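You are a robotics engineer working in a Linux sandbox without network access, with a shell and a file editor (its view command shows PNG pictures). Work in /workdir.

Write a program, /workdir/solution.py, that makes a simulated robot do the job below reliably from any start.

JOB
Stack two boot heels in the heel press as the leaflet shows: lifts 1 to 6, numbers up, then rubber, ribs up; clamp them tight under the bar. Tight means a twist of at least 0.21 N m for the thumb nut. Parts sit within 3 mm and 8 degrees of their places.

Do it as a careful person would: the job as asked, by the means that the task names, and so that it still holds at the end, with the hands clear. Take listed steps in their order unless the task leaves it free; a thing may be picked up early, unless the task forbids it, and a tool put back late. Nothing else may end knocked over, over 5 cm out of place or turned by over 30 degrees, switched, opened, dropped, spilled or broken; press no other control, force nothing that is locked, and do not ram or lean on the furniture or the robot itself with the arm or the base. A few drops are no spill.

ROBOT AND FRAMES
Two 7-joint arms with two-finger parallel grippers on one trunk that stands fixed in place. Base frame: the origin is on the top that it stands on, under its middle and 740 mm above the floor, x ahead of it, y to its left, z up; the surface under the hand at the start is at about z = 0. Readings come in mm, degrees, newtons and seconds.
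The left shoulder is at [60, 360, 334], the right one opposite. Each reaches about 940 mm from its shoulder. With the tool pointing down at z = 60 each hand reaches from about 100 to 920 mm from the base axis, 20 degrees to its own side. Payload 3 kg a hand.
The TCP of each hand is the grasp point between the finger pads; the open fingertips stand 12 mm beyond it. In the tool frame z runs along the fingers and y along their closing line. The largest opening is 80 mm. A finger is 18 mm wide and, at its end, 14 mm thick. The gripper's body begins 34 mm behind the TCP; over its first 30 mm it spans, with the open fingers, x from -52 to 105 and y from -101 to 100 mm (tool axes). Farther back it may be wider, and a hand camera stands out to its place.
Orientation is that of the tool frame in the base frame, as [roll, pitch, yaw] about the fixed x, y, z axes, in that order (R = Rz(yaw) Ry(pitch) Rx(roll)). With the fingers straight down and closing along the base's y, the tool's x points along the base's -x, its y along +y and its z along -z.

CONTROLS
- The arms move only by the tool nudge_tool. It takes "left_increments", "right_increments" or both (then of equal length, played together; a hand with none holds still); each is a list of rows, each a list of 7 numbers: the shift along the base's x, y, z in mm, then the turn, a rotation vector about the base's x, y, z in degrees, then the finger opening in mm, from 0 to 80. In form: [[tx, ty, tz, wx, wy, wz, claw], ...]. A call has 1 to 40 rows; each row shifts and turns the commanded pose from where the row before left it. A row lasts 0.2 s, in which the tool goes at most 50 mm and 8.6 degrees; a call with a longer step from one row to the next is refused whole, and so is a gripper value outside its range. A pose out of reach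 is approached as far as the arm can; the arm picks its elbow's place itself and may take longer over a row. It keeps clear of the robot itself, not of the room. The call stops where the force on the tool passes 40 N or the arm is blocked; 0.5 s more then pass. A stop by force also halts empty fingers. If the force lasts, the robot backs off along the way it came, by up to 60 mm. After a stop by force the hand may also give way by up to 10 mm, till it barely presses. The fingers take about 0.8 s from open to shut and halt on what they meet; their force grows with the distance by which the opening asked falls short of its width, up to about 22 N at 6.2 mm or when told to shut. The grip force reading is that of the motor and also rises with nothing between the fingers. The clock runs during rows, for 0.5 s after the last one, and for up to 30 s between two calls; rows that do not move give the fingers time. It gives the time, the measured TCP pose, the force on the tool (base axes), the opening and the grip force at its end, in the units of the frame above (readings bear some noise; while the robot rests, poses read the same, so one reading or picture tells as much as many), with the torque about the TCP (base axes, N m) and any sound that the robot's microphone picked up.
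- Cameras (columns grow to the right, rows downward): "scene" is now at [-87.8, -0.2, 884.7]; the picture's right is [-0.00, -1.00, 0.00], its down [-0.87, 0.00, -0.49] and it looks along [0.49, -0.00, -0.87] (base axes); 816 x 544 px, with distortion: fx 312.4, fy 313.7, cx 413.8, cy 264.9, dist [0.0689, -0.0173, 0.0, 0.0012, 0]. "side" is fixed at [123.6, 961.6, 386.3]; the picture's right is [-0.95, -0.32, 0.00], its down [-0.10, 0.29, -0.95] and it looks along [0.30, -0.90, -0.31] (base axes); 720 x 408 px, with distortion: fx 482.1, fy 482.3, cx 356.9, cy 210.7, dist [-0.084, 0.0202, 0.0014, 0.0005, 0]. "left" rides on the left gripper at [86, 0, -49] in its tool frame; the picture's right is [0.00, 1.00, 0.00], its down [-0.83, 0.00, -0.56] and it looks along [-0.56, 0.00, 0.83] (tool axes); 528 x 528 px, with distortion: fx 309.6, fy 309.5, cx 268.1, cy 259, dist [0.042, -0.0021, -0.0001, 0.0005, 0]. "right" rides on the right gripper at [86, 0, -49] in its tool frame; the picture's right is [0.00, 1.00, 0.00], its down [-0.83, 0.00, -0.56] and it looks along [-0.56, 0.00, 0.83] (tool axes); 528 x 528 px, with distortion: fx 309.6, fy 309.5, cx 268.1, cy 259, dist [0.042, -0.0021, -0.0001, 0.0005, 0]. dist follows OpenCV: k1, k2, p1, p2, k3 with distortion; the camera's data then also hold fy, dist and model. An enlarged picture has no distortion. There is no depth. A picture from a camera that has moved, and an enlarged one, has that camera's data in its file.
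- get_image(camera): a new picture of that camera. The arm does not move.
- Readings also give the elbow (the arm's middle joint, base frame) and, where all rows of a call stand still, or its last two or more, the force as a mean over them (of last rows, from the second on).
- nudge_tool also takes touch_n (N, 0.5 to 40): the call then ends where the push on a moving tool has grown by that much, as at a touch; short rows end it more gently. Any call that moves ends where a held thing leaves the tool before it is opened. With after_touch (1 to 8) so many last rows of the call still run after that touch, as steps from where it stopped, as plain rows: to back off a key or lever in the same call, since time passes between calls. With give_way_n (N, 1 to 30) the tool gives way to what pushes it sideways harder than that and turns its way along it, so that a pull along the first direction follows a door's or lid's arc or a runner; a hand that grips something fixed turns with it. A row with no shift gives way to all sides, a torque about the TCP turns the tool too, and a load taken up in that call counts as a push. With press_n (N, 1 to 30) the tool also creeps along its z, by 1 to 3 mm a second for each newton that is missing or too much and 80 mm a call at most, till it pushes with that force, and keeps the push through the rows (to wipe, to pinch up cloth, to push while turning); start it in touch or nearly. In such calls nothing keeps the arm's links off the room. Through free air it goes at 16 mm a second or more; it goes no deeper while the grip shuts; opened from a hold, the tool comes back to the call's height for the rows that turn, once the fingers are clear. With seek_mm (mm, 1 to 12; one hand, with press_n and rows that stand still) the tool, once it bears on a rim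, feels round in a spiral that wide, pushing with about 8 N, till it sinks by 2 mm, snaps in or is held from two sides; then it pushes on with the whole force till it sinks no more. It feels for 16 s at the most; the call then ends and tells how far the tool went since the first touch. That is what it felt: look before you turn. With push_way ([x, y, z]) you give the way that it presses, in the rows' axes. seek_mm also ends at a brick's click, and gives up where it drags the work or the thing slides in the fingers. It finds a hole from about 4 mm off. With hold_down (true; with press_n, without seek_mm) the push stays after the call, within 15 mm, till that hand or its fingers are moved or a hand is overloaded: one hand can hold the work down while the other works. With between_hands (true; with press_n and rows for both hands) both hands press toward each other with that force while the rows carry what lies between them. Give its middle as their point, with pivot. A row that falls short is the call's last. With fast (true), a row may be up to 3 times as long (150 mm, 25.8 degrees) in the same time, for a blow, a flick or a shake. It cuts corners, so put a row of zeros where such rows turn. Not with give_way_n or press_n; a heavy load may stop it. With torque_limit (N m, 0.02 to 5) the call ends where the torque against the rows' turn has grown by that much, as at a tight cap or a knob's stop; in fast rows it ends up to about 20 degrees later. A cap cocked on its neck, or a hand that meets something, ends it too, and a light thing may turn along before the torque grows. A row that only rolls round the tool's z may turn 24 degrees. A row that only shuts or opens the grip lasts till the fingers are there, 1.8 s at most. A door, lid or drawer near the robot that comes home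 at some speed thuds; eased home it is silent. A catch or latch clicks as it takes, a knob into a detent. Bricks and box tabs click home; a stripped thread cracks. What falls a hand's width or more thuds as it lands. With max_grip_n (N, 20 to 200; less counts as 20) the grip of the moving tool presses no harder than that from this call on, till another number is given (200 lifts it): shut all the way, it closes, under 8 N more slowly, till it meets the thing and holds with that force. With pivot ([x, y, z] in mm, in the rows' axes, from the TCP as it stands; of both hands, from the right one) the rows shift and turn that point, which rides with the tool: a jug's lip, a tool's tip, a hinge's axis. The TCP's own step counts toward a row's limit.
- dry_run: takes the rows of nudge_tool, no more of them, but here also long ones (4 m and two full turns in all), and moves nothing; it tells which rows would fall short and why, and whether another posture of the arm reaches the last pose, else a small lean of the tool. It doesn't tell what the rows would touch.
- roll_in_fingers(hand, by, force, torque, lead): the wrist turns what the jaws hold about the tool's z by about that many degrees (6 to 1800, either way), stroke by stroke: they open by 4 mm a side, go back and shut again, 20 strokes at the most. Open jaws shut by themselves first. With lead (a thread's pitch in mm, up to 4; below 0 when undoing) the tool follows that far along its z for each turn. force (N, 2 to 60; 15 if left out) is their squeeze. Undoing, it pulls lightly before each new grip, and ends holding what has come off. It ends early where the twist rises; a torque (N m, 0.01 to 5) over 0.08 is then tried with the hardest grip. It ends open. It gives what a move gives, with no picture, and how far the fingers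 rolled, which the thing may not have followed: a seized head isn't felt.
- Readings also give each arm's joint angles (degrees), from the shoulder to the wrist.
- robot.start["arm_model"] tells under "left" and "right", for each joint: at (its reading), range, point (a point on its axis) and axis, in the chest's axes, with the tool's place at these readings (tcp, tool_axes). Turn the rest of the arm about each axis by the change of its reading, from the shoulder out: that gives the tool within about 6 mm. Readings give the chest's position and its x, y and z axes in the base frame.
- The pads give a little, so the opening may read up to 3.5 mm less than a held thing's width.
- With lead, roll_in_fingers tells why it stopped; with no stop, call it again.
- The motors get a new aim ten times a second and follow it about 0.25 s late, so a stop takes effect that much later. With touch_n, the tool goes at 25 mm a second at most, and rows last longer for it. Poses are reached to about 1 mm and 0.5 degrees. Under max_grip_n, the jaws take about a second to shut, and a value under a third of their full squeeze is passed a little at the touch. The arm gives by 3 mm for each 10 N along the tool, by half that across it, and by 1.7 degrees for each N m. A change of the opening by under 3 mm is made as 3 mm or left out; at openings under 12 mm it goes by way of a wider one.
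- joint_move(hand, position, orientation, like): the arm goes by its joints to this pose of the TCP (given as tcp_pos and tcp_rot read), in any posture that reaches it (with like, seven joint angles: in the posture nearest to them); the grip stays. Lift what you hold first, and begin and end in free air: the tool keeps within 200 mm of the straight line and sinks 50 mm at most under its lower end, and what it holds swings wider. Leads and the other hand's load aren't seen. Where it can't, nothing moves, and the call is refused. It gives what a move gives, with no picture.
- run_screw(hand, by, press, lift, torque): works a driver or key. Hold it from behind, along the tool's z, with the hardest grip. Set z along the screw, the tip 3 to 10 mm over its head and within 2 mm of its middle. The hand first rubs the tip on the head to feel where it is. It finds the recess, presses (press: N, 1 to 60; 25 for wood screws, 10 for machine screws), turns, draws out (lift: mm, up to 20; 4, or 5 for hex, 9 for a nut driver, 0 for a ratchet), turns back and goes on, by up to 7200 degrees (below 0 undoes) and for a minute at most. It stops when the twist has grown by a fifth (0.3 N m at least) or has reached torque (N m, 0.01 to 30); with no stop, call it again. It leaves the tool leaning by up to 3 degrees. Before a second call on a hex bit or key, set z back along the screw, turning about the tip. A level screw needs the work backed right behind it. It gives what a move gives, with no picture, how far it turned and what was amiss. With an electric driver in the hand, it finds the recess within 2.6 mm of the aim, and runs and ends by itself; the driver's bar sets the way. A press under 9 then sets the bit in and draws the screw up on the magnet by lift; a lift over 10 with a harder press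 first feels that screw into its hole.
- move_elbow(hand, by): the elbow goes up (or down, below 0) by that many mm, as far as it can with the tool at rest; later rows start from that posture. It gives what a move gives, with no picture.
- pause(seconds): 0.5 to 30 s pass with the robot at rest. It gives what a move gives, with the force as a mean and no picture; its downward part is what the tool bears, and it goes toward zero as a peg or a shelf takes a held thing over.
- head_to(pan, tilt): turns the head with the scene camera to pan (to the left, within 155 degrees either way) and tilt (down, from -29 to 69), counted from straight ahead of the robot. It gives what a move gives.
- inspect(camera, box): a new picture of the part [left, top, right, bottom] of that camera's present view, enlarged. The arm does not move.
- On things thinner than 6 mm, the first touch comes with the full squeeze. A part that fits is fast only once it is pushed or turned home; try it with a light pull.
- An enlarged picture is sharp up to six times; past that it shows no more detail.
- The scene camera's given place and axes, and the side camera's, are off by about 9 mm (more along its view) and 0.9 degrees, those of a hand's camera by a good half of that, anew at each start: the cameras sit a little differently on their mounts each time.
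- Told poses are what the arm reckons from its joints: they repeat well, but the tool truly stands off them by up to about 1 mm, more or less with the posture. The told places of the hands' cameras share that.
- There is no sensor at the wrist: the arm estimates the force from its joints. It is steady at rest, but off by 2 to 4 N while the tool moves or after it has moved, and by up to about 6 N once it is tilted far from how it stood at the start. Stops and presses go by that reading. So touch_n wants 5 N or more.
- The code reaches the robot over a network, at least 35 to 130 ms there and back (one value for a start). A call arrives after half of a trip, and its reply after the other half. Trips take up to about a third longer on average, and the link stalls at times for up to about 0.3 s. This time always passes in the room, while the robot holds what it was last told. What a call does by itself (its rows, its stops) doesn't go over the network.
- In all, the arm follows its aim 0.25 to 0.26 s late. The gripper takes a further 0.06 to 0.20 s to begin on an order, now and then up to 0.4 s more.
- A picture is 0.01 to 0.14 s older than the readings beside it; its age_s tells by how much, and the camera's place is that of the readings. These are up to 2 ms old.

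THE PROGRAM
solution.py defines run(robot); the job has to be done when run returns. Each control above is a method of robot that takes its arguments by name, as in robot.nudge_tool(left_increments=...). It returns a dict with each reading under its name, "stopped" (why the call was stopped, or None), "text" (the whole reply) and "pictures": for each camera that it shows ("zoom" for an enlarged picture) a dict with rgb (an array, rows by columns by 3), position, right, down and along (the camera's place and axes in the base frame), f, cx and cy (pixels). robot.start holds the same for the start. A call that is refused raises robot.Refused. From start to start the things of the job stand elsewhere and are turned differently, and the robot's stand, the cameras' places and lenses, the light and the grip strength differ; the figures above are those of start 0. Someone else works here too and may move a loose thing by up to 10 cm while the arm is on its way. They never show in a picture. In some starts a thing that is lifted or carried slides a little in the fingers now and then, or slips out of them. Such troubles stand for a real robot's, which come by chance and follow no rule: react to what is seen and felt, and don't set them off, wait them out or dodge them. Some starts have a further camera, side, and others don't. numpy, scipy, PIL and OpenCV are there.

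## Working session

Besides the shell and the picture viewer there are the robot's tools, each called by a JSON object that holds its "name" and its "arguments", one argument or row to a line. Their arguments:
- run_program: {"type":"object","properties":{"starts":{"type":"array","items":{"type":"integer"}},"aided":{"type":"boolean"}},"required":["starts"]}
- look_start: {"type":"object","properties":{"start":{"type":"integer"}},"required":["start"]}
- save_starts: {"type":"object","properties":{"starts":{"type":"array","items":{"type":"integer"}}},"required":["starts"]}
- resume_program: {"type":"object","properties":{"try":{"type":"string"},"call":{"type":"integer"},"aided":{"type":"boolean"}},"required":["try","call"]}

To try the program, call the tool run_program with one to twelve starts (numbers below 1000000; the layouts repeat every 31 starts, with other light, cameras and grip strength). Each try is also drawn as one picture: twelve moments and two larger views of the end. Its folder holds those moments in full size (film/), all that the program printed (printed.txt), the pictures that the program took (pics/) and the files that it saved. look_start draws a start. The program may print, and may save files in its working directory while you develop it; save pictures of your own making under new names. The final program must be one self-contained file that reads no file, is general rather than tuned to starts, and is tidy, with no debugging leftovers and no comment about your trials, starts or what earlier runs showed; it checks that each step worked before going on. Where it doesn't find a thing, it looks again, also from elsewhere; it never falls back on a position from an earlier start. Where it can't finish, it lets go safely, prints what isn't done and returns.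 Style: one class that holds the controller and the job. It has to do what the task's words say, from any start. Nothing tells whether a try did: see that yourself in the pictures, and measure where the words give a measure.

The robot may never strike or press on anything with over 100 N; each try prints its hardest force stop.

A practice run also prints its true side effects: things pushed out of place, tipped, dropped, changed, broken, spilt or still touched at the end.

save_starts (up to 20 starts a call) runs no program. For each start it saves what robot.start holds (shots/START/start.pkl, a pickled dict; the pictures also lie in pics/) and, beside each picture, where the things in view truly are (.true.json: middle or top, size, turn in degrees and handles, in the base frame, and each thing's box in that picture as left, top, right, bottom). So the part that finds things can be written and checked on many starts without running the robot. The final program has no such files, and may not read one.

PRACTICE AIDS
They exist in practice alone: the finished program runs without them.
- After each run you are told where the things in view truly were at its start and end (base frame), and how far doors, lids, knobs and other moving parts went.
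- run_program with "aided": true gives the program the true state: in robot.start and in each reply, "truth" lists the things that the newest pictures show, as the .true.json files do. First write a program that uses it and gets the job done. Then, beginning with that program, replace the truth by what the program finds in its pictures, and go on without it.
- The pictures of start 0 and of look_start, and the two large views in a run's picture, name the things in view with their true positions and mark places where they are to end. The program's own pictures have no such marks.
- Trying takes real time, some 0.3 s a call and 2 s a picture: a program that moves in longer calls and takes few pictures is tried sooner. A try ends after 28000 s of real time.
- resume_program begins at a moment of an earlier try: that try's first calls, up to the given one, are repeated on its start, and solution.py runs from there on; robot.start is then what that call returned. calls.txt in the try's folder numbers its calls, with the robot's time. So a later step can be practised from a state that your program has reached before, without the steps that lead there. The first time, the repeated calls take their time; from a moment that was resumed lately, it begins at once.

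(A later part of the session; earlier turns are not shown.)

```bash
cd /workdir/dev; cat src/z_dev.py build.py lib.py brief.sh pt.sh show2.py
```

```text
# ============================================================================ development only
import pickle, time, traceback, base64, os
np.set_printoptions(precision=2, suppress=True, linewidth=200)
LOG, NOTES, COUNT = [], [], [0]
def say(*a):
    NOTES.append(f"[{COUNT[0]}] " + " ".join(f"{x:.2f}" if isinstance(x, float) else str(x) for x in a))
def checkpoint(job):
    state = {k: v for k, v in job.__dict__.items() if k not in ("robot", "now", "prepare")}
    state["now"] = {k: v for k, v in job.now.items() if k not in ("pictures", "text", "truth")}
    pickle.dump((COUNT[0], state), open(f"state_{len(job.placed):02d}.pkl", "wb"))
    say("checkpoint", len(job.placed))
_fit = fit
def fit(shot, kind, guess, spread, blockers=(), reach=3.0):
    f = _fit(shot, kind, guess, spread, blockers, reach)
    d = inv(guess) @ f.frame
    LOG[shot.index]["fits"].append(dict(kind=kind, guess=guess, spread=spread, frame=f.frame, seen=f.seen, match=f.match, holes=f.holes, blockers=blockers))
    say(f"  fit#{shot.index} {kind} at", f.frame[:3, 3].round(1), "d", np.r_[d[:3, 3], turn_of(d)].round(1), f"seen {f.seen:.2f} match {f.match:.2f} holes {f.holes:.2f}")
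    return f
_look = HeelPressJob.look
def look(self, camera, centre=None, radius=None):
    shot = _look(self, camera, centre, radius); shot.index = len(LOG)
    LOG.append(dict(call=COUNT[0], cam=camera, eye=shot.eye, focal=shot.focal, centre=shot.centre, spheres=shot.spheres, fits=[],
                    png=cv2.imencode(".png", shot.image.astype(np.uint8))[1], state={k: v for k, v in self.now.items() if k not in ("pictures", "text", "truth")}))
    return shot
HeelPressJob.look = look
class Spy:
    def __init__(self, robot):
        self.robot, self.start, self.Refused = robot, robot.start, robot.Refused
    def __getattr__(self, name):
        def go(**k):
            COUNT[0] += 1
            try:
                r = getattr(self.robot, name)(**k)
            except self.Refused as e:
                say("  REFUSED", name, np.round(k.get("like", 0)), str(e)[:200]); raise
            if name not in ("inspect", "dry_run", "get_image"):
                h = k.get("hand") or ("left" if "left_increments" in k else "right")
                extra = np.round(np.subtract(r[h + "_joint angles"], k["like"])) if "like" in k else ""
                say("   ", name[:5], h[0], f"t{r['time']:.0f}", np.round(r[h + "_tcp_pos"], 1), "q", np.round(r[h + "_joint angles"]).astype(int), extra, "F", np.round(r[h + "_contact_force"], 1), "w", r[h + "_gripper_width"], r["stopped"] or "",
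                    *[f"{x}: {r[x]}" for x in r if "sound" in x or "heard" in x])
            return r
        return go
def run(robot):
    t = time.time()
    try:
        if RESUME:
            job = HeelPressJob.__new__(HeelPressJob)
            COUNT[0], state = pickle.loads(base64.b64decode(RESUME)); job.__dict__.update(state)
            job.robot = Spy(robot); job.now.update(robot.start)
        else:
            job = HeelPressJob(Spy(robot))
        (EXPERIMENT or HeelPressJob.run)(job)
        print("placed", len(job.placed))
    except Exception:
        print(traceback.format_exc()[-900:])
    finally:
        open("notes.txt", "w").write("\n".join(NOTES) + "\n"); pickle.dump(LOG, open("log.pkl", "wb"))
        print("calls", COUNT[0], "pictures", len(LOG), "real", round(time.time() - t))
EXPERIMENT = None
"""build.py final | dev [state.pkl|-] [experiment.py]"""
import sys,base64,pickle
s=open('/workdir/dev/src/a_head.py').read()+open('/workdir/dev/src/b_job.py').read()
if sys.argv[1]=='final':
    s=''.join(l for l in s.splitlines(True) if not l.rstrip().endswith('#DEV'))
else:
    s+=open('/workdir/dev/src/z_dev.py').read()
    st=sys.argv[2] if len(sys.argv)>2 and sys.argv[2]!='-' else None
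    s+=f"RESUME = {base64.b64encode(open(st,'rb').read())!r}\n" if st else "RESUME = None\n"
    if st: print('resume at call',pickle.load(open(st,'rb'))[0])
    if len(sys.argv)>3: s+=open(sys.argv[3]).read()
compile(s,'x','exec'); open('/workdir/solution.py','w').write(s)
import sys,pickle,time,json,glob
exec(compile(open('/workdir/dev/src/a_head.py').read()+open('/workdir/dev/src/b_job.py').read(),'/workdir/dev/main.py','exec'))
from mont import mont
np.set_printoptions(precision=2,suppress=True,linewidth=170)
def tool_of(st,h):
    T=np.eye(4); T[:3,:3]=Rotation.from_euler('xyz',st[h+'_tcp_rot'],degrees=True).as_matrix(); T[:3,3]=st[h+'_tcp_pos']; return T
def mkshot(e,mount=np.eye(4)):
    p=e['pic']; st=e['state']; eye=np.eye(4); eye[:3]=np.c_[p['right'],p['down'],p['along'],p['position']]
    U,_,V=np.linalg.svd(eye[:3,:3]); eye[:3,:3]=U@V
    eye=eye@mount; S=[]
    for h in HANDS:
        g=gripper_spheres(st[h+'_gripper_width'])
        if h==e['cam']: g=g[len(HAND_SPHERES):]; S.append(np.c_[carry(tool_of(st,h),g[:,1:4]),g[:,4]])
        else: g=np.r_[ARM_SPHERES,g]; S.append(np.c_[arm_spheres(h,np.array(st[h+'_joint angles']),g),g[:,4]])
    im=p['rgb'].astype(np.float32)
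    return Record(eye=eye,focal=p['f'],centre=np.array([p['cx'],p['cy']]),image=im,slopes=slopes(im,1.0),spheres=np.concatenate(S))
def xyy(T): return np.r_[T[:3,3],turn_of(T)]
def draw(shot,items,k=2,blockers=(),gain=1.5):
    im=cv2.resize(np.clip(shot.image*gain,0,255).astype(np.uint8),None,fx=k,fy=k,interpolation=cv2.INTER_CUBIC)
    for kind,T in items:
        l,s=edges(kind,carry(inv(T),shot.eye[None,:3,3])); P=carry(T,l[:,0]); v=visible(shot,P,blockers); uv=project(shot,P)[0]
        for q,so,vi in zip(uv,s,v):
            if abs(q).max()<3000: cv2.circle(im,tuple(np.round(((q+.5)*k-.5)*16).astype(int)),16,[(255,0,0),(255,255,0),(0,255,255),(255,0,255)][so] if vi else (0,0,255),-1,cv2.LINE_AA,4)
    return im

def truth(s):
    out=[]
    for f in sorted(glob.glob(f'/workdir/shots/{s}/pics/*.true.json')):
      for t in json.load(open(f))['things']:
        n=t['name']; k={'heel press':'press','rubber top piece':'rubber','clamp bar':'bar','thumb nut':'nut'}.get(n)
        if n=='heel lift': k=HEEL[round((62-t['size'][1])/3)]
        T=pose((*t['centre'][:2],0),(0,0,t['yaw']))
        if k and not any(k==a and norm(T-b)<5 for a,b in out): out.append((k,T))
    return out
class Fake:
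    class Refused(Exception): pass
    def __init__(s,n): s.start=pickle.load(open(f'/workdir/shots/{n}/start.pkl','rb'))
def say(*a): pass
def logshot(e):
    im=cv2.imdecode(e['png'],1).astype(np.float32)
    return Record(eye=e['eye'],focal=e['focal'],centre=e['centre'],image=im,slopes=slopes(im,1.0),spheres=e['spheres'])
def load(run): return pickle.load(open(glob.glob(f'/workdir/runs/{run}*/log.pkl')[0],'rb'))
# one-line digest of each try of a run
for d in /workdir/runs/$1*; do echo "== $(basename $d) $(tail -1 $d/printed.txt)"; python3 - $d <<'PY'
import sys,re
o=[]
for l in open(sys.argv[1]+'/notes.txt'):
    w=l.split()
    if len(w)<2: continue
    if w[1]=='plan':
        m=re.search(r'\] (left|right) ([\d.]+) \d (direct)?',l); o.append(f" {w[3] if w[2]=='lift' else w[2][0].upper()}{m[1][0]}{float(m[2]):.0f}{'' if m[3] else '>'}")
    elif w[1]=='thread': o.append('.')
    elif w[1]=='strokes': o.append(f" S{w[3][0]}{w[6]}")
    elif w[1]=='twist': o.append('!' if float(w[4])>0.23 else '')
    elif w[1]=='TROUBLE': o.append(f"\n   {w[0]} {' '.join(w[2:])[:130]}\n")
    elif w[1]=='REFUSED': o.append(' REF')
print(''.join(o))
PY
done
export OMP_NUM_THREADS=1 OPENBLAS_NUM_THREADS=1
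(python3 plan_test.py "list($1)[::2]" > /tmp/a.txt &  python3 plan_test.py "list($1)[1::2]" > /tmp/b.txt; wait); cat /tmp/a.txt /tmp/b.txt | sort -n
"""show2.py cols size RUN:idx,idx ... [plain]"""
from lib import *
cols,size=int(sys.argv[1]),int(sys.argv[2]); plain='plain' in sys.argv; ims=[]; names=[]
for a in sys.argv[3:]:
    if ':' not in a: continue
    r,ix=a.split(':'); L=pickle.load(open(f'/workdir/runs/{r[:3]}_start{r[4:]}/log.pkl','rb'))
    for i in map(int,ix.split(',')):
        s=logshot(L[i]); last={}
        for f in L[i]['fits']: last[f['kind']]=f['frame']
        ims.append(draw(s,[] if plain else list(last.items()),k=1 if size<600 else 2,gain=min(2,200/np.percentile(s.image,90)))); names.append(f'{r[4:]}:{i}')
mont(ims,'/tmp/m.png',cols,size,names)
```

```bash
cd /workdir/runs; for n in 24 15 44; do echo "== $n"; ls -la 034_start$n | head -30; ls 034_start$n/pics | wc -l; cut -c1-300 034_start$n/printed.txt | head -30; tail -5 034_start$n/calls.txt | cut -c1-200; done; free -g; nproc
```

```text
== 24
total 1548
drwxr-xr-x  4 agent agent    4096 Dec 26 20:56 .
drwxr-xr-x 59 agent agent    4096 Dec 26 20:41 ..
-rw-r--r--  1 agent agent    3471 Jan  1  1970 calls.txt
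drwxr-xr-x  2 agent agent    4096 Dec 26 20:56 film
-rw-r--r--  1 agent agent 1468856 Jan  1  1970 film.png
drwxr-xr-x  2 agent agent    4096 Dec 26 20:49 pics
-rw-r--r--  1 agent agent     532 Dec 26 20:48 printed.txt
-rw-r--r--  1 agent agent   73929 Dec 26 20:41 solution.py
-rw-r--r--  1 agent agent    9973 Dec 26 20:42 state_00.pkl
164
Trying again: joint_move was refused: it found no way there; nothing moved.
Trying again: joint_move was refused: it found no way there; nothing moved.
Trying again: joint_move was refused: it found no way there; nothing moved.
Trying again: joint_move was refused: it found no way there; nothing moved.
Trying again: joint_move was refused: it found no way there; nothing moved.
Trying again: joint_move was refused: it found no way there; nothing moved.
Trying again: joint_move was refused: it found no way there; nothing moved.
164 287.1 s joint_move
165 287.2 s inspect
166 289.4 s inspect
167 290.4 s inspect
168 290.8 s inspect
== 15
total 132
drwxr-xr-x  4 agent agent  4096 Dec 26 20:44 .
drwxr-xr-x 59 agent agent  4096 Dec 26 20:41 ..
drwxr-xr-x  2 agent agent 12288 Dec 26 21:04 .link
drwxr-xr-x  2 agent agent  4096 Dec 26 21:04 pics
-rw-r--r--  1 agent agent   490 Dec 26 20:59 printed.txt
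-rw-r--r--  1 agent agent 73929 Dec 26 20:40 solution.py
-rw-r--r--  1 agent agent  9972 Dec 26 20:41 state_00.pkl
-rw-r--r--  1 agent agent 15151 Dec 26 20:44 state_01.pkl
164
Trying again: the fingers did not close on the lift 1.
Trying again: the right hand did not get there (out of reach).
Trying again: neither hand can bring the lift 1 to the press.
Trying again: neither hand can bring the lift 1 to the press.
Trying again: neither hand can bring the lift 1 to the press.
Trying again: neither hand can bring the lift 1 to the press.
Trying again: neither hand can bring the lift 1 to the press.
Trying again: neither hand can bring the lift 1 to the press.
== 44
total 148
drwxr-xr-x  4 agent agent  4096 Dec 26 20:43 .
drwxr-xr-x 59 agent agent  4096 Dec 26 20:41 ..
drwxr-xr-x  2 agent agent 20480 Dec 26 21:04 .link
drwxr-xr-x  2 agent agent 12288 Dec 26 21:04 pics
-rw-r--r--  1 agent agent   302 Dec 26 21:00 printed.txt
-rw-r--r--  1 agent agent 73929 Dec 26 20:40 solution.py
-rw-r--r--  1 agent agent 10024 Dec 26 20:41 state_00.pkl
-rw-r--r--  1 agent agent 15311 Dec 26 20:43 state_01.pkl
214
Trying again: the fingers did not close on the lift 1.
Trying again: the right hand did not get there (out of reach).
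Trying again: the lift 1 is no longer where it lay.
Trying again: the lift 1 is not to be seen.
Trying again: the lift 1 is not to be seen.
Trying again: the lift 1 is not to be seen.
               total        used        free      shared  buff/cache   available
Mem:               3           0           3           0           0           3
Swap:              0           0           0
2tail: cannot open '034_start15/calls.txt' for reading: No such file or directory
tail: cannot open '034_start44/calls.txt' for reading: No such file or directory
```

```bash
cd /workdir/runs; awk '{printf "%s:%s ", $1, substr($4,1,5)}' 034_start24/calls.txt; echo; cd ../dev; cat plan_test.py why.py rt.py; bash brief.sh 034_start1[079] 2>/dev/null; bash brief.sh 034_start35
```

```text
1:nudge 2:nudge 3:nudge 4:nudge 5:joint 6:joint 7:joint 8:inspe 9:inspe 10:inspe 11:joint 12:joint 13:nudge 14:inspe 15:joint 16:nudge 17:inspe 18:joint 19:nudge 20:inspe 21:joint 22:joint 23:joint 24:nudge 25:inspe 26:joint 27:joint 28:joint 29:joint 30:joint 31:nudge 32:inspe 33:joint 34:joint 35:nudge 36:inspe 37:joint 38:joint 39:inspe 40:inspe 41:inspe 42:inspe 43:inspe 44:inspe 45:inspe 46:inspe 47:inspe 48:inspe 49:joint 50:nudge 51:inspe 52:joint 53:joint 54:joint 55:joint 56:joint 57:inspe 58:inspe 59:inspe 60:inspe 61:inspe 62:inspe 63:inspe 64:joint 65:nudge 66:inspe 67:joint 68:nudge 69:inspe 70:joint 71:joint 72:joint 73:joint 74:joint 75:inspe 76:inspe 77:inspe 78:inspe 79:inspe 80:inspe 81:inspe 82:joint 83:nudge 84:inspe 85:joint 86:nudge 87:inspe 88:joint 89:joint 90:joint 91:joint 92:joint 93:inspe 94:inspe 95:inspe 96:inspe 97:inspe 98:inspe 99:inspe 100:joint 101:nudge 102:inspe 103:joint 104:nudge 105:inspe 106:joint 107:joint 108:joint 109:joint 110:joint 111:inspe 112:inspe 113:inspe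 114:inspe 115:inspe 116:inspe 117:inspe 118:joint 119:nudge 120:inspe 121:joint 122:nudge 123:inspe 124:joint 125:joint 126:joint 127:joint 128:joint 129:inspe 130:inspe 131:inspe 132:inspe 133:inspe 134:inspe 135:inspe 136:joint 137:nudge 138:inspe 139:joint 140:nudge 141:inspe 142:joint 143:joint 144:joint 145:joint 146:joint 147:inspe 148:inspe 149:inspe 150:inspe 151:inspe 152:inspe 153:inspe 154:joint 155:nudge 156:inspe 157:joint 158:nudge 159:inspe 160:joint 161:joint 162:joint 163:joint 164:joint 165:inspe 166:inspe 167:inspe 168:inspe 
from why import *
class Sim(HeelPressJob):
    """kinematics only"""
    def put(s,hand,j):
        T=tool_at(hand,np.array(j)); s.now[hand+'_joint angles']=list(j); s.now[hand+'_tcp_pos']=T[:3,3]; s.now[hand+'_tcp_rot']=Rotation.from_matrix(T[:3,:3]).as_euler('xyz',degrees=True)
    def call(s,c,**k):
        s.put(k['hand'],k['like']); s.legs+=1; return dict(stopped=None)
    def rise(s,*a): pass
    def route(s,*a,**k):
        s.routes+=1
        try: return super().route(*a,**k)
        except RuntimeError:
            s.fails+=1
            import copy,os; os.makedirs('/tmp/rf',exist_ok=True); pickle.dump((copy.deepcopy({k:v for k,v in s.__dict__.items() if k!='robot'}),a),open(f'/tmp/rf/{n}_{a[0]}_{int(a[1][0])}_{int(s.joints(a[0])[0])}.pkl','wb'))
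            if len(sys.argv)>2: e=np.array([s.joints(a[0]),a[1]]); print('   ',a[0],e.round().tolist(),s.clearance(a[0],e).round(),tool_at(a[0],e)[:,:3,3].round().tolist(),s.joints(OTHER[a[0]])[0].round())
            raise
for n in eval(sys.argv[1]):
    job=setup(n); job.__class__=Sim; job.legs=job.fails=job.routes=0; t=time.time(); o=[]; job.home=job.press
    P,Lf,lo=job.press,job.leaflet,job.loose; job.press=job.leaflet=None; job.loose=[]
    for h in HANDS:
        T=job.tool(h); T[0,3]=min(T[0,3],440); T[2,3]=max(390,T[2,3]); j=solve_joints(h,T); job.put(h,j[norm(j-job.joints(h),axis=1).argmin()])
    try:
        for h in HANDS: job.park(h)
    except RuntimeError: o.append('PARKFAIL')
    job.press,job.leaflet=P,Lf
    for hand in HANDS:
        views=[]; target=P[:3,3]+14*UP
        for yaw in range(-120, 121, 20):
            choices = (job.viewpoint(hand, target, 240, yaw, lean) for lean in (10, 25, 45))
            views += islice((view for view in choices if view and view.costs.min() < 4), 1)
        o.append(f'v{len(views)}')
        try:
            for i in (0,len(views)//2,-1): job.reach(hand,views[i],views[i].costs.argmin())
            job.park(hand)
        except RuntimeError: o.append('CALFAIL')
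    job.loose=lo
    for seat in job.seats:
        th=[x for x in job.loose if x.kind==seat.kind]
        if not th: o.append('--'); job.placed.append(seat); continue
        th=max(th,key=lambda x:seat.side*(inv(job.press)@x.frame)[0,3]); txt=''
        try:
            while seat.kind=='bar' and job.cramped(th,seat) and norm((job.press-job.home)[:2,3])<22:
                base=np.array([60,355.]); st=max((job.press@s.frame for s in job.seats[-2:]),key=lambda s:norm(s[:2,3]-base)); a=st[:2,3]-base; a=inv(job.press)[:2,:2]@(18*a/norm(a))
                sd=np.sign((inv(job.press)@st)[0,3]); job.press=job.press@pose((a[0],a[1]*.38,0),(0,0,sd*np.degrees(a[1]/160))); txt+='~'
            for k in range(3):
                p=job.plan(th,seat); txt+=f"{p.hand[0]}{p.cost:.0f}"+('' if p.grip.sure else '*')
                if seat.kind=='bar': txt+=f"@{p.grip.tool[0,3]:.0f}"
                try:
                    job.reach(p.hand,p.pick,p.parking); job.opening[p.hand]=p.grip.width
                    job.held=Record(kind=th.kind,hand=p.hand,hold=inv(p.grip.tool)); job.travel(p.hand,p.put.joints[p.parking])
                except RuntimeError: txt+='ROUTE'
                job.held=None
                if not p.relay: break
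                txt+='>'; th.frame=p.put.low@inv(p.grip.tool)
        except RuntimeError: txt+=f'NO:{seat.kind[-1] if seat.kind[0]=="l" else seat.kind}({th.frame[0,3]:.0f},{th.frame[1,3]:.0f})'
        o.append(txt); job.loose=[x for x in job.loose if x is not th]; job.placed.append(seat)
    for seat in job.seats[-2:]:
        try: p=job.plan_strokes(seat); o.append(f"S{p.way.hand[0]}{p.sweep}/{p.cost:.0f}"); job.reach(p.way.hand,p.way,p.parking)
        except RuntimeError: o.append('S-NO')
    print(n,job.home[:2,3].astype(int),' '.join(o),f'| {job.fails}/{job.routes} {time.time()-t:.0f}s',flush=True)
from lib import *
LEAF=pickle.load(open('/workdir/dev/leaf.pkl','rb')); NUTS=pickle.load(open('/workdir/dev/nuts.pkl','rb'))
def setup(n):
    job=HeelPressJob(Fake(n)); T=truth(n); job.press=[f for k,f in T if k=='press'][0]
    job.loose=[Record(kind=k,frame=f) for k,f in T if k not in('press','nut')]
    N=list(NUTS[n]); N+= [N[0]+(55,10,0)]*(2-len(N))
    job.loose+=[Record(kind='nut',frame=pose(p)) for p in N]
    job.leaflet=LEAF[n]
    return job
def gapparts(job,hand,joints):
    self=job
    spheres = np.r_[ARM_SPHERES, HAND_SPHERES[WRIST_SPHERES]]
    centres, links, radii = arm_spheres(hand, joints, spheres), spheres[:, 0], spheres[:, 4]
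    near, far = np.nonzero((links[:, None] <= 1) & (links >= 4) | (links[:, None] <= 3) & (links == 7))
    own = norm(centres[:, near] - centres[:, far], axis=2) - radii[near] - radii[far]
    mast = np.hypot(centres[..., 0] + 10, centres[..., 1]) - radii - 45
    apart=np.max([(norm(centres[:, :, None] - other, axis=3) - radii[:, None] - radii).min((1,2)) for other in arm_spheres(OTHER[hand], PARKED, spheres)],0)
    upper = (links >= 2) & (links < 7)
    room = gaps(self.fixtures() + [box((0, 0, 0), (2000, 2000, 20))], centres[:, upper], radii[upper])
    return np.c_[own.min(1), mast.min(1), apart - 8, room - 10]
def diag(job,hand,tool):
    j=solve_joints(hand,tool)
    if not len(j): return 'noIK'
    G=gapparts(job,hand,j); s=job.strain(hand,j).min(1); i=s.argmin() if s.min()<99 else G.min(1).argmax()
    return f"s{s[i]:.0f} {'omar'[G[i].argmin()]}{G[i].min():.0f}"
if __name__=='__main__':
    n=int(sys.argv[1]); job=setup(n); x,y=map(float,sys.argv[2:4]); print(xyy(job.press),job.leaflet[:3,3])
    th=min(job.loose,key=lambda t:norm(t.frame[:2,3]-(x,y))); print(th.kind,xyy(th.frame))
    seat=[s for s in seats() if s.kind==th.kind and (s.side*(inv(job.press)@th.frame)[0,3]>=0 if th.kind!='nut' else s.side<0)][0]
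    for s in seats():
        if s.kind==th.kind: break
        job.placed.append(s); job.loose=[t for t in job.loose if t.kind!=s.kind]
    boxes=job.fixtures()+job.things(th)
    for g in GRIPS[th.kind]:
        t=g.tool; yaw=round(np.degrees(np.arctan2(-t[0,1],t[1,1]))); lean=round(np.degrees(np.arcsin(t[2,0]))); o=f'{yaw:4d}{lean:4d}'
        for sym in SYMMETRY[th.kind][:6:(2 if th.kind=='nut' else 1)]:
          for nm,F in [x for x in (('pick',th.frame),('put',job.press@seat.frame)) if x[0]==sys.argv[4]]:
            low=F@pose(turn=sym*UP)@g.tool; hs=np.arange(0,CRUISE-low[2,3],3.)
            sl=UP if nm=='put' else low[:3,2]/low[2,2]
            bs=[b for b in boxes if carry(b.frame,b.half[None]*UP)[0,2]>F[2,3]+3]
            c=np.array([job.hand_gap(pose(np.outer(hs,sl))@low,g.width+ROOM,[b]) for b in bs]); stop=hs[c.min(0)<2.5].max(initial=-3)+3
            o+=f"  {nm} gap{c.min():4.0f} b{c.min(1).argmin():<2d} stop{stop:3.0f} L {diag(job,'left',low):9s}{diag(job,'left',pose(hs[-1]*sl)@low):9s} R {diag(job,'right',low):9s}{diag(job,'right',pose(hs[-1]*sl)@low):9s}|"
        if not (sys.argv[4]=='pick' and o.count('noIK')>=2 and 'sinf' not in o and ' s' not in o.replace(' stop','')): print(o,g.width.round(),t[:2,3].round())
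from lib import *
import os
for f in sorted(glob.glob('/tmp/rf/*.pkl')):
    st,a=pickle.load(open(f,'rb')); job=HeelPressJob.__new__(HeelPressJob); job.__dict__.update(st); o=[]; t=time.time()
    for k in range(4):
        job.random=np.random.default_rng(k)
        try: p=job.route(a[0],a[1],False); o.append(f"{len(p)}:{norm(np.diff(np.r_[[job.joints(a[0])],p],axis=0),axis=1).sum():.0f}")
        except RuntimeError: o.append('X')
    print(os.path.basename(f),*o,f'{(time.time()-t)/4:.1f}s')
== 034_start10 calls 289 pictures 82 real 1065
 1l1> 1r2. 1l9. 2r6. 2l5. 3r2
   [153] the lift 3 is no longer where it lay
 3r2. 3l12. 4r2. 4l18
   [237] the lift 4 does not sit as it should in the fingers
 4l21.
   [271] the left hand did not get there (out of reach)

   [272] the left hand did not get there (out of reach)

   [273] the left hand did not get there (out of reach)

   [274] the left hand did not get there (out of reach)

   [275] the left hand did not get there (out of reach)

   [276] the left hand did not get there (out of reach)

   [277] the left hand did not get there (out of reach)

   [278] the left hand did not get there (out of reach)

   [279] the left hand did not get there (out of reach)

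   [280] the left hand did not get there (out of reach)

   [281] the left hand did not get there (out of reach)

   [282] the left hand did not get there (out of reach)

   [283] the left hand did not get there (out of reach)

   [284] the left hand did not get there (out of reach)

   [285] the left hand did not get there (out of reach)

   [286] the left hand did not get there (out of reach)

   [287] the left hand did not get there (out of reach)

   [288] the left hand did not get there (out of reach)

   [289] the left hand did not get there (out of reach)

== 034_start17 calls 1119 pictures 214 real 3988
 1l1> 1r2
   [76] the lift 1 slipped out of the fingers
 1r1>
   [90] the lift 1 is no longer where it lay
 1r2> 1r7
   [121] the lift 1 slipped out of the fingers
 1r0> 1l5. 1l10. 2l5. 2l5. 3r2. 3l1> 3r2. 4r4. 4l5. 5l2> 5r3. 5l6. 6l0> 6r2. 6l1> 6r2. Rr5. Rl3> Rr2.
   [515] the right hand did not get there (out of reach)
 Br13
   [539] the bar is no longer where it lay
 Br13. Nr0. Nr3 REF REF REF REF REF
   [603] joint_move was refused: it found no way there; nothing moved
 REF Nr3 REF. Sr120 Sr40! Sr120 Sl60! Sr120!! Sl60!! Sr120!! Sl60
   [1096] the left hand did not get there (out of reach)

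   [1098] the left hand did not get there (out of reach)
 Sr40!!
== 034_start19 calls 905 pictures 177 real 3357
 1r2. 1l5. 2r2. 2l7. 3r2. 3l1> 3r2. 4r2. 4l11> 4r2. 5r2. 5l5. 6r2. 6l1> 6r2. Rr1.. Rl4> Rr2. Br10
   [414] the bar is no longer where it lay
 Br13. Nr0....
   [474] the nut does not go on
 Nr0. Nr2. Sr120 Sr100 Sr120 Sr100 Sr120!! Sr100!! Sr120!! Sr100!!
== 034_start35 calls 688 pictures 221 real 2185
 1r4. 1r4. 2r2. 2r2. 3l2. 3l4. 4l2. 4r12. 5r2> 5r2. 5l2. 6l2. 6l3. Rl2. Rr3. Br0> Br0
   [346] the bar or the press has shifted
 Br0....
   [394] the bar does not go on
 Bl0..
   [435] the bar or the press has shifted
 Br2....
   [483] the bar does not go on
 Bl2....
   [531] the bar does not go on
 Br3....
   [578] the bar does not go on
 Br3
   [606] the bar or the press has shifted
 Br0
   [633] the bar or the press has shifted
 Bl4....
   [679] the bar does not go on
```

View /workdir/runs/034_start24/film.png

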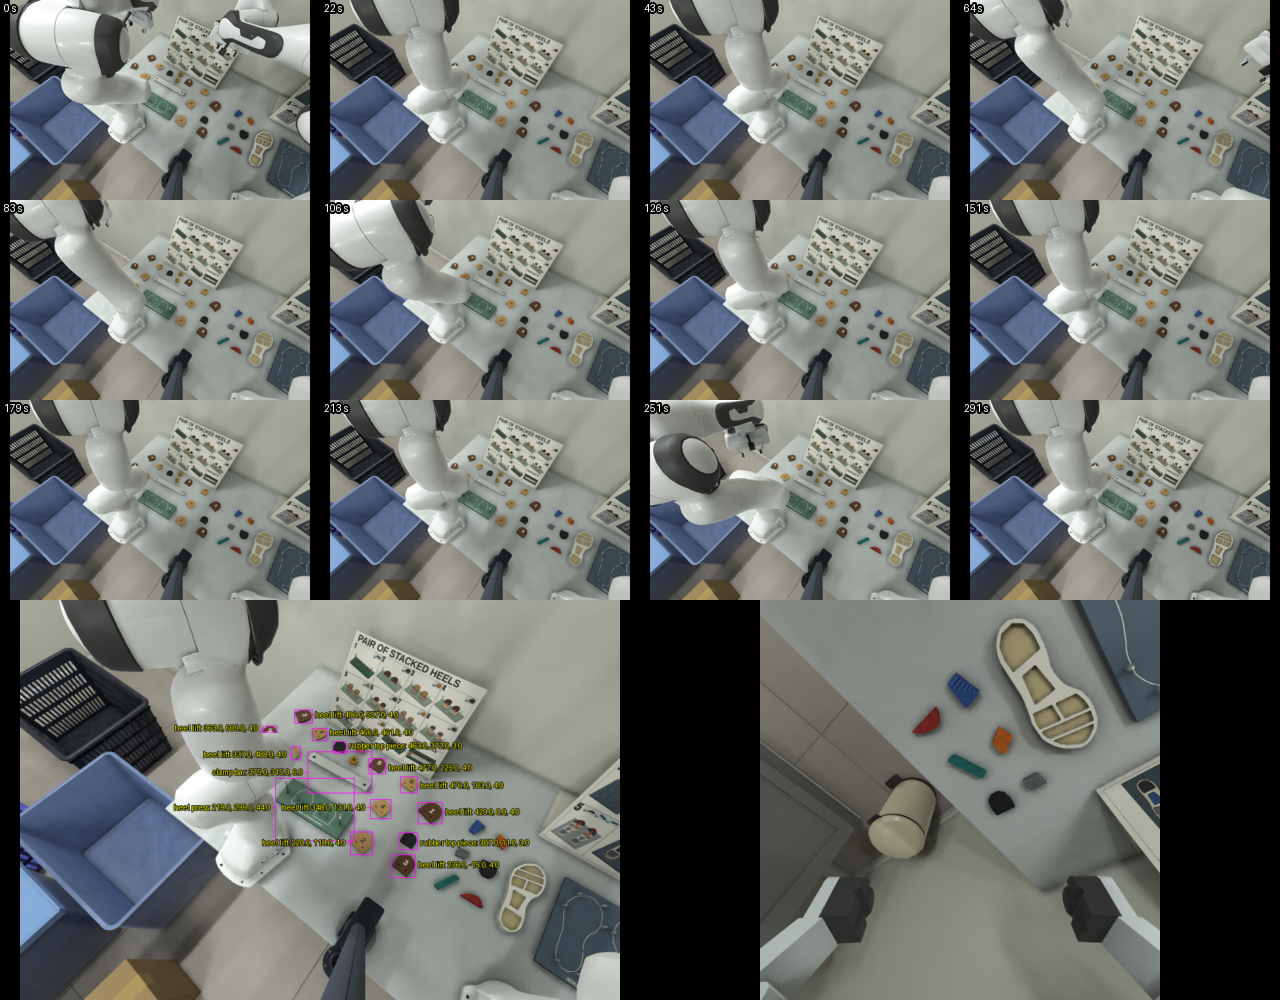

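```bash
cd /workdir/runs; sl(){ awk -F'[][]' -v a=$2 -v b=$3 '$2>=a && $2<=b' 034_start$1/notes.txt | cut -c1-230; }; sl 17 592 625; echo; sl 17 508 520; echo; sl 17 1088 1102
```

```text
[592]     nudge r t1363 [434.8 303.   36.1] q [  55   55    4   92  -21    4 -163]  F [ 0.8 -0.6  1.5] w 36.10 
[593]     nudge r t1366 [441.5 312.9  16.6] q [  55   59    4   87  -21    5 -163]  F [ 1.1 -0.4  1.2] w 36.10 
[594]     nudge r t1367 [441.5 313.   16.8] q [  55   59    4   87  -21    5 -163]  F [ 0.8 -0.2  1.5] w 29.10 
[595]     nudge r t1370 [407.3 253.8 135.1] q [  53   35    5  112  -21    4 -163]  F [1.9 0.  0.6] w 29.10 
[596]     joint r t1375 [543.5 282.5 217. ] q [ 53  44   0  77   3  39 -31] [-1. -0.  1.  0. -1.  0.  0.] F [ 0.5 -1.3 -0.8] w 29.10 
[597]   REFUSED joint_move [62. 58. 15. 62. 19. 65. 77.] it found no way there; nothing moved
[598]     joint r t1377 [510.4 354.9 256.2] q [58 49  0 64  4 43  2] [-0.  0.  1.  0. -0. -0. -0.] F [ 1.5 -0.9 -0.2] w 29.10 
[599]   REFUSED joint_move [62. 58. 15. 62. 19. 65. 77.] it found no way there; nothing moved
[600]   REFUSED joint_move [62. 54. 15. 61. 19. 69. 80.] it found no way there; nothing moved
[601]     joint r t1379 [510.4 353.7 315. ] q [56 46  3 60  1 49  3] [-0. -0.  1.  1. -1. -0.  0.] F [1.1 1.3 0. ] w 29.10 
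[602]   REFUSED joint_move [62. 58. 15. 62. 19. 65. 77.] it found no way there; nothing moved
[603]   REFUSED joint_move [62. 54. 15. 61. 19. 69. 80.] it found no way there; nothing moved
[603] TROUBLE joint_move was refused: it found no way there; nothing moved
[604]   REFUSED joint_move [  56.   35.    3.  112.  -14.    3. -168.] it found no way there; nothing moved
[605]     joint r t1383 [561.7 143.2 202.8] q [ 46  29  -1 102  -8  33 -82] [-2. -0.  2. -0. -2.  0.  1.] F [0.3 0.8 0.7] w 29.10 
[606]     joint r t1386 [408.  255.9 132.8] q [  54   35    4  111  -19    4 -163] [-2.  0.  1. -0. -5.  0.  5.] F [1.7 0.7 1.7] w 29.10 
[607]     nudge r t1388 [432.2 299.   46.1] q [  55   53    4   94  -21    3 -163]  F [1.5 0.  0.6] w 29.10 
[608]     nudge r t1391 [441.1 314.9  16.8] q [  56   59    3   86  -18    4 -166]  F [ 0.7 -0.6  2.5] w 29.10 
[609]     nudge r t1393 [441.2 314.8  16.7] q [  56   59    3   86  -18    4 -166]  F [ 1.  -0.9  2.1] w 36.10 
[610]     nudge r t1396 [407.5 255.3 134.7] q [  53   35    5  111  -21    4 -163]  F [0.3 0.4 0.1] w 36.10 
[611]   fit#159 nut at [441.4 314.6  -0. ] d [ 0.1  0.4 -0.   0.  -0.   0.1] seen 1.00 match 1.00 holes 1.00
[612]     joint r t1399 [ 542.7 -161.8  322.3] q [  32   -8   -9  131   -4   48 -123] [-1.  0.  1. -0.  0.  0.  0.] F [ 1.3  0.9 -0.9] w 36.10 
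[613]     joint r t1403 [ 297.6 -778.1  340. ] q [-77 -12  18 130  -1  62 -19] [ 3.  0. -2.  0. -1. -0.  1.] F [ 1.   1.3 -0.7] w 36.10 
[614]   fit#160 rubber at [ 358.8 -204.1    0. ] d [ 0.2 -0.8  0.  -0.   0.  -1.5] seen 1.00 match 0.51 holes 0.23
[614]   fit#160 rubber at [ 28.7 -12.    0. ] d [ 0.7 -1.6  0.   0.  -0.  -3.3] seen 1.00 match 0.36 holes 0.27
[614]   fit#160 rubber at [-10.1  17.5  -0. ] d [-0.2  0.1 -0.   0.  -0.   1.2] seen 0.71 match 0.28 holes 0.27
[617]   fit#163 rubber at [ 358.2 -204.     0. ] d [ 0.3 -0.2  0.  -0.   0.   2.2] seen 1.00 match 0.43 holes 0.23
[618]   fit#164 nut at [441.9 315.7  -0. ] d [-0.1  0.  -0.   0.  -0.   0.1] seen 1.00 match 0.97 holes 1.00
[620] plan nut -1 [441.92 315.67] right 2.74 2 direct [ 0. 30.  0.] [0. 0.]
[621]     joint r t1413 [ 590.3 -178.4  488.4] q [  19  -17    0  125    0   40 -127] [ 0.  0. -0. -0. -0.  0.  0.] F [ 1.3 -1.4  1.1] w 36.10 
[622]     joint r t1415 [407.3 257.1 133.3] q [  54   35    5  111  -18    4 -165] [-2.  0.  2. -0. -4.  1.  3.] F [ 1.9 -0.7  0.9] w 36.10 
[623]     nudge r t1417 [429.1 292.4  61.5] q [  55   50    4   97  -20    4 -164]  F [ 1.3 -0.7  0.9] w 36.10 
[624]   fit#167 nut at [441.6 314.3   0.1] d [-0.7  0.4  0.1 -0.  -0.  -0. ] seen 1.00 match 1.00 holes 1.00
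[625]     nudge r t1419 [435.9 303.9  36. ] q [  55   55    4   92  -20    4 -164]  F [ 2.5  0.1 -0.3] w 36.10 

[508]     joint r t1183 [372.3 266.  320.8] q [ 58  19   5 101  14  43 -24] [-2.  0.  2. -0. -1.  0.  1.] F [ 1.3  1.3 -1.2] w 79.60 
[509]     joint r t1185 [205.2 208.6 133.2] q [ 74  23   2 120  -2  38 -44] [-2. -0.  2.  0. -2. -0.  1.] F [ 0.6  0.1 -1. ] w 79.60 
[510]     nudge r t1186 [205.7 208.8 133.4] q [ 73  23   2 119  -2  38 -44]  F [ 0.7  0.  -1.2] w 29.10 
[511]     nudge r t1191 [206.1 209.2  64.8] q [ 73  31   2 118  -3  30 -43]  F [1.2 1.  0.4] w 29.10 
[512]     nudge r t1193 [205.1 208.3  64.2] q [ 73  31   2 118  -3  30 -43]  F [-1.1 -1.3  0.8] w 7.80 
[513]     nudge r t1196 [215.3 199.8  64.4] q [ 72  30   3 120  -3  29 -45]  F [-5.6  9.4 -0.1] w 7.80 
[514]     nudge r t1198 [215.2 199.8  64.3] q [ 72  30   3 120  -3  29 -45]  F [-0.2  0.  -0.2] w 28.90 
[515]     nudge r t1200 [218.7 196.7 134.7] q [ 70  22   4 121  -2  37 -45]  F [ 0.8 -0.5 -1.5] w 28.90 
[515] TROUBLE the right hand did not get there (out of reach)
[516]     joint r t1203 [ 586.9 -114.1  386. ] q [  6  -4  16 119  15  51 -41] [-1. -0.  1. -0.  0.  0. -0.] F [ 0.7 -0.4  0.3] w 28.90 
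[517]     joint r t1206 [ 297.1 -778.   340.4] q [-77 -12  17 130  -1  62 -20] [ 3.  0. -3.  0. -1. -0.  0.] F [ 1.3  0.5 -0.3] w 28.90 
[518]   fit#131 rubber at [ 40.7 -11.2   0. ] d [ 0.7 -0.4  0.  -0.  -0.  -0.7] seen 1.00 match 0.45 holes 0.31
[518]   fit#131 rubber at [-14.1  19.   -0. ] d [-0.2 -0.  -0.   0.  -0.  -2.3] seen 0.58 match 0.30 holes 0.36

[1088]     nudge l t2293 [233.2 392.  134.2] q [-26 -15   2 170  16  65   9]  F [ 3.   2.3 -0.3] w 35.90 
[1089]   fit#209 press at [229.8 294.1   0.1] d [-0.2 -0.7  0.4  0.  -0.   0.3] seen 0.40 match 0.91 holes 0.00
[1090] strokes -1 left 10.19 60 60 [ 0. 42.  0.]
[1091]   fit#210 nut at [231.9 392.7  73.4] d [-0.4 -0.1  0.3  0.   0.  -0. ] seen 1.00 match 0.90 holes 1.00
[1091] nut [-0.43 -0.09  0.3 ] 0.09
[1092]     nudge l t2296 [231.2 392.3 115.5] q [-26 -11   2 170  17  61   8]  F [2.8 1.3 1.1] w 35.90 
[1093]     nudge l t2298 [231.7 392.9  91.2] q [-26  -4   2 170  18  55   6]  F [2.8 1.4 0.2] w 35.90 
[1094]     nudge l t2299 [231.6 393.   91.2] q [-26  -4   2 170  18  55   6]  F [2.8 1.3 0.2] w 35.90 
[1095]     nudge l t2301 [232.2 392.5  91.2] q [-25  -4   2 170  18  56   6]  F [ 4.5 -2.4  0.5] w 29.10 
[1096]     nudge l t2303 [236.1 392.9  91.5] q [-20  -2   8 167   2  57   0]  F [12.2 -3.6  1.2] w 28.90 
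[1096] TROUBLE the left hand did not get there (out of reach)
[1097]     nudge l t2304 [236.1 392.9  91.5] q [-20  -2   8 167   2  57   0]  F [2.5 0.9 0.2] w 35.80 
[1098]     nudge l t2306 [231.7 392.7 134.2] q [-19 -13   8 168   2  67  -1]  F [3.2 2.  0.1] w 35.80 
[1098] TROUBLE the left hand did not get there (out of reach)
[1099]     joint l t2310 [310.8 766.6 281.3] q [  8 -11 -68 130   1  62 -21] [-2.  1.  2.  0.  1.  0. -1.] F [ 1.6  1.6 -0.5] w 35.80 
[1100]     joint r t2313 [ 536.3 -163.7  346.6] q [-16  -8  38 123   4  63  17] [-1. -0.  1.  0.  0.  0. -0.] F [ 1.6 -0.8  0.8] w 36.50 
[1101]     joint r t2316 [231.3 393.2 134.4] q [59 62 17 57 28 70 71] [-1.  0.  2.  0. -2. -0.  1.] F [ 3.3  1.3 -1.3] w 36.50 
[1102]     nudge r t2318 [231.6 393.1 134.4] q [59 62 17 57 28 70 71]  F [ 3.5  0.9 -1.3] w 36.50 
```

```bash
cd /workdir/runs; sl(){ awk -F'[][]' -v a=$2 -v b=$3 '$2>=a && $2<=b' 034_start$1/notes.txt | cut -c1-200; }; sl 10 226 243; echo; sl 10 255 273
```

```text
[226]     nudge l t455 [191.8 600.5  61. ] q [ -62    7   -4  159   18   43 -172]  F [-1.8  0.3  0.6] w 60.20 
[227]   fit#67 lift 4 at [191.8 573.9  -0.2] d [ 0.4 -0.5 -0.2  0.   0.   0.2] seen 1.00 match 1.00 holes 1.00
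[228]     nudge l t457 [191.1 585.6  36.6] q [ -62   12   -2  160   22   38 -174]  F [0.3 0.4 0.6] w 60.20 
[229]     nudge l t459 [191.5 574.3  16.2] q [ -62   15    0  161   26   34 -177]  F [-0.5  0.6  1.4] w 60.20 
[230]     nudge l t461 [191.5 574.3  16.2] q [ -62   15    0  161   26   34 -177]  F [-0.5  0.5  1.5] w 51.50 
[231]     nudge l t464 [190.5 642.8 135.4] q [ -63   -2   -7  153   12   58 -168]  F [-0.6 -1.   1.5] w 51.50 
[232]     joint l t470 [451.6 440.4 193.6] q [  77   19  -99  142   46   70 -154] [ 1. -0. -1.  0. -0. -1.  0.] F [-2.2  0.7  0.5] w 51.50 
[233]     joint l t473 [251.1 441.1 133.6] q [  78   65 -101  170   69   97 -190] [ 1. -3. -1.  0. -1. -3.  1.] F [-0.6 -0.7  0.9] w 51.50 
[234]     nudge l t474 [251.5 441.  133.7] q [  78   65 -101  169   69   97 -190]  F [-0.4 -0.5  0.8] w 51.50 
[235]   fit#68 lift 4 at [251.3 440.3 117.2] d [ 0.3 -0.3 -0.3 -0.1  0.4  0.1] seen 1.00 match 0.91 holes 0.31
[235]   fit#68 lift 4 at [251.3 440.2 117.2] d [ 0.2 -0.  -0.  -0.   0.  -0. ] seen 1.00 match 0.89 holes 0.31
[235]   fit#68 lift 4 at [248.5 441.7 114.5] d [-0.3 -3.4  0.3 -0.2 -0.6 -0.4] seen 1.00 match 0.82 holes 0.50
[235]   fit#68 press at [243.9 400.6  -0.6] d [-1.   0.5 -2.  -0.   0.  -0.2] seen 0.33 match 0.95 holes 0.00
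[236]     nudge l t476 [252.5 442.9  87.2] q [  71   61  -89  168   77   91 -194]  F [-1.1  0.3  1.9] w 51.50 
[237]   fit#69 lift 4 at [252.2 442.2  70.5] d [-0.1 -0.2 -0.2  0.  -0.1  0. ] seen 1.00 match 0.79 holes 0.46
[237]   fit#69 lift 4 at [252.1 442.2  70.5] d [-0.  -0.  -0.   0.  -0.   0.1] seen 1.00 match 0.78 holes 0.42
[237]   fit#69 lift 4 at [252.9 449.9  68.2] d [-0.4 -1.   0.4  0.9  2.2 -0.5] seen 1.00 match 0.70 holes 0.81
[237] TROUBLE the lift 4 does not sit as it should in the fingers
[238]     nudge l t479 [252.7 442.7 134.9] q [  78   64 -101  169   68   97 -191]  F [-0.6  0.3  0.6] w 51.50 
[239]     joint l t483 [452.7 442.7 194.8] q [  76   16  -99  142   44   69 -153] [ 1. -1. -1.  0. -1. -1.  0.] F [-2.1 -0.3  0.8] w 51.50 
[240]     joint l t489 [191.5 641.8 132.9] q [ -63   -2   -7  153   12   58 -168] [ 20.   0. -20.   0.  -1.  -0.   1.] F [-0.3  0.2  1. ] w 51.50 
[241]     nudge l t491 [192.1 591.4  46.4] q [ -60   10   -4  160   21   40 -174]  F [-0.9  1.   1.2] w 50.90 
[242]     nudge l t494 [192.5 575.4  17. ] q [ -60   15   -2  160   26   34 -177]  F [-1.1  0.9  3.7] w 50.90 
[243]     nudge l t495 [191.9 574.9  16. ] q [ -60   15   -2  161   26   34 -177]  F [-0.8  0.4  1.4] w 60.20 

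[255]     joint l t550 [193.2 559.6 134.2] q [-16  -6 -23 161 149 -21  82] [-3.  0.  3.  0.  0.  0. -0.] F [ 2.6 -0.1 -0.1] w 60.20 
[256]     nudge l t552 [192.7 572.8  59.1] q [-13  12 -27 159 148  -4  86]  F [ 1.8  0.4 -0.6] w 60.20 
[257]   fit#78 lift 4 at [192.4 580.3   0.1] d [ 0.2 -0.1  0.1  0.  -0.  -0.2] seen 1.00 match 1.00 holes 1.00
[258]     nudge l t555 [192.3 576.9  34.7] q [-13  19 -26 158 148   0  86]  F [ 1.1 -0.7  0.2] w 60.20 
[259]     nudge l t557 [192.4 580.3  14.9] q [-13  24 -26 156 149   4  87]  F [ 3.4 -0.2 -0.1] w 60.20 
[260]     nudge l t559 [192.4 580.3  15. ] q [-13  24 -26 156 149   4  87]  F [ 3.4 -0.1 -0.1] w 51.20 
[261]     nudge l t562 [193.7 558.8 135.5] q [-14  -6 -25 161 149 -21  81]  F [ 2.6 -0.9 -0.1] w 51.20 
[262]     joint l t564 [252.4 441.5 133.1] q [ 25  -8 -26 166 145 -24 111] [-2.  0.  2. -0.  1.  0. -1.] F [-0.2  0.2 -0.1] w 51.20 
[263]     nudge l t566 [252.5 441.7 133.1] q [ 25  -8 -26 166 145 -24 111]  F [-0.2  0.2 -0.1] w 51.20 
[264]   fit#79 lift 4 at [252.9 444.6 117.8] d [-3.  -0.1 -0.3 -0.1 -0.5  0.5] seen 0.97 match 0.92 holes 1.00
[264]   fit#79 press at [244.3 401.4  -0.2] d [-0.8  0.2  0.4  0.   0.   0. ] seen 0.23 match 0.98 holes 0.00
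[265]     nudge l t569 [252.3 439.5  86. ] q [ 53   6 -50 165 147 -11 114]  F [ 1.3 -1.6 -1.1] w 51.20 
[266]   fit#80 lift 4 at [252.9 442.1  71. ] d [ 0.4  0.1  0.2  0.1 -0.1  0.2] seen 0.97 match 0.92 holes 1.00
[266]   fit#80 press at [244.4 400.8  -0.2] d [ 0.5  0.2 -0.   0.   0.   0. ] seen 0.28 match 1.00 holes 0.00
[267]     nudge l t571 [252.4 439.7  80.2] q [ 49   7 -46 165 148 -10 113]  F [ 2.1  0.4 -0.9] w 51.20 
[268]     nudge l t575 [252.2 438.9  50.4] q [ 38  15 -36 163 154  -3 108]  F [ 3.6 -0.2  2. ] w 51.20 
[269]   fit#81 lift 4 at [253.  441.8  34.9] d [-0.3  0.2 -0.5 -0.   0.1  0. ] seen 0.74 match 0.90 holes 0.00
[269] thread [0.42 0.12 0.54] 0.90 0.00
[270]     nudge l t578 [252.2 438.9  50.4] q [ 38  15 -36 163 154  -3 108]  F [ 3.3 -0.1  0.9] w 60.20 
[271]     nudge l t579 [251.7 439.5  88.6] q [ 57   5 -55 165 149 -12 111]  F [ 2.3 -0.7  1.2] w 60.20 
[271] TROUBLE the left hand did not get there (out of reach)
[272]     nudge l t580 [252.1 439.5  88.5] q [ 57   5 -55 165 149 -12 111]  F [ 2.2 -0.7  1.3] w 60.20 
[272] TROUBLE the left hand did not get there (out of reach)
[273]     nudge l t581 [252.1 439.5  88.5] q [ 57   5 -55 165 149 -12 111]  F [ 2.3 -0.8  1.3] w 60.20 
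[273] TROUBLE the left hand did not get there (out of reach)
```

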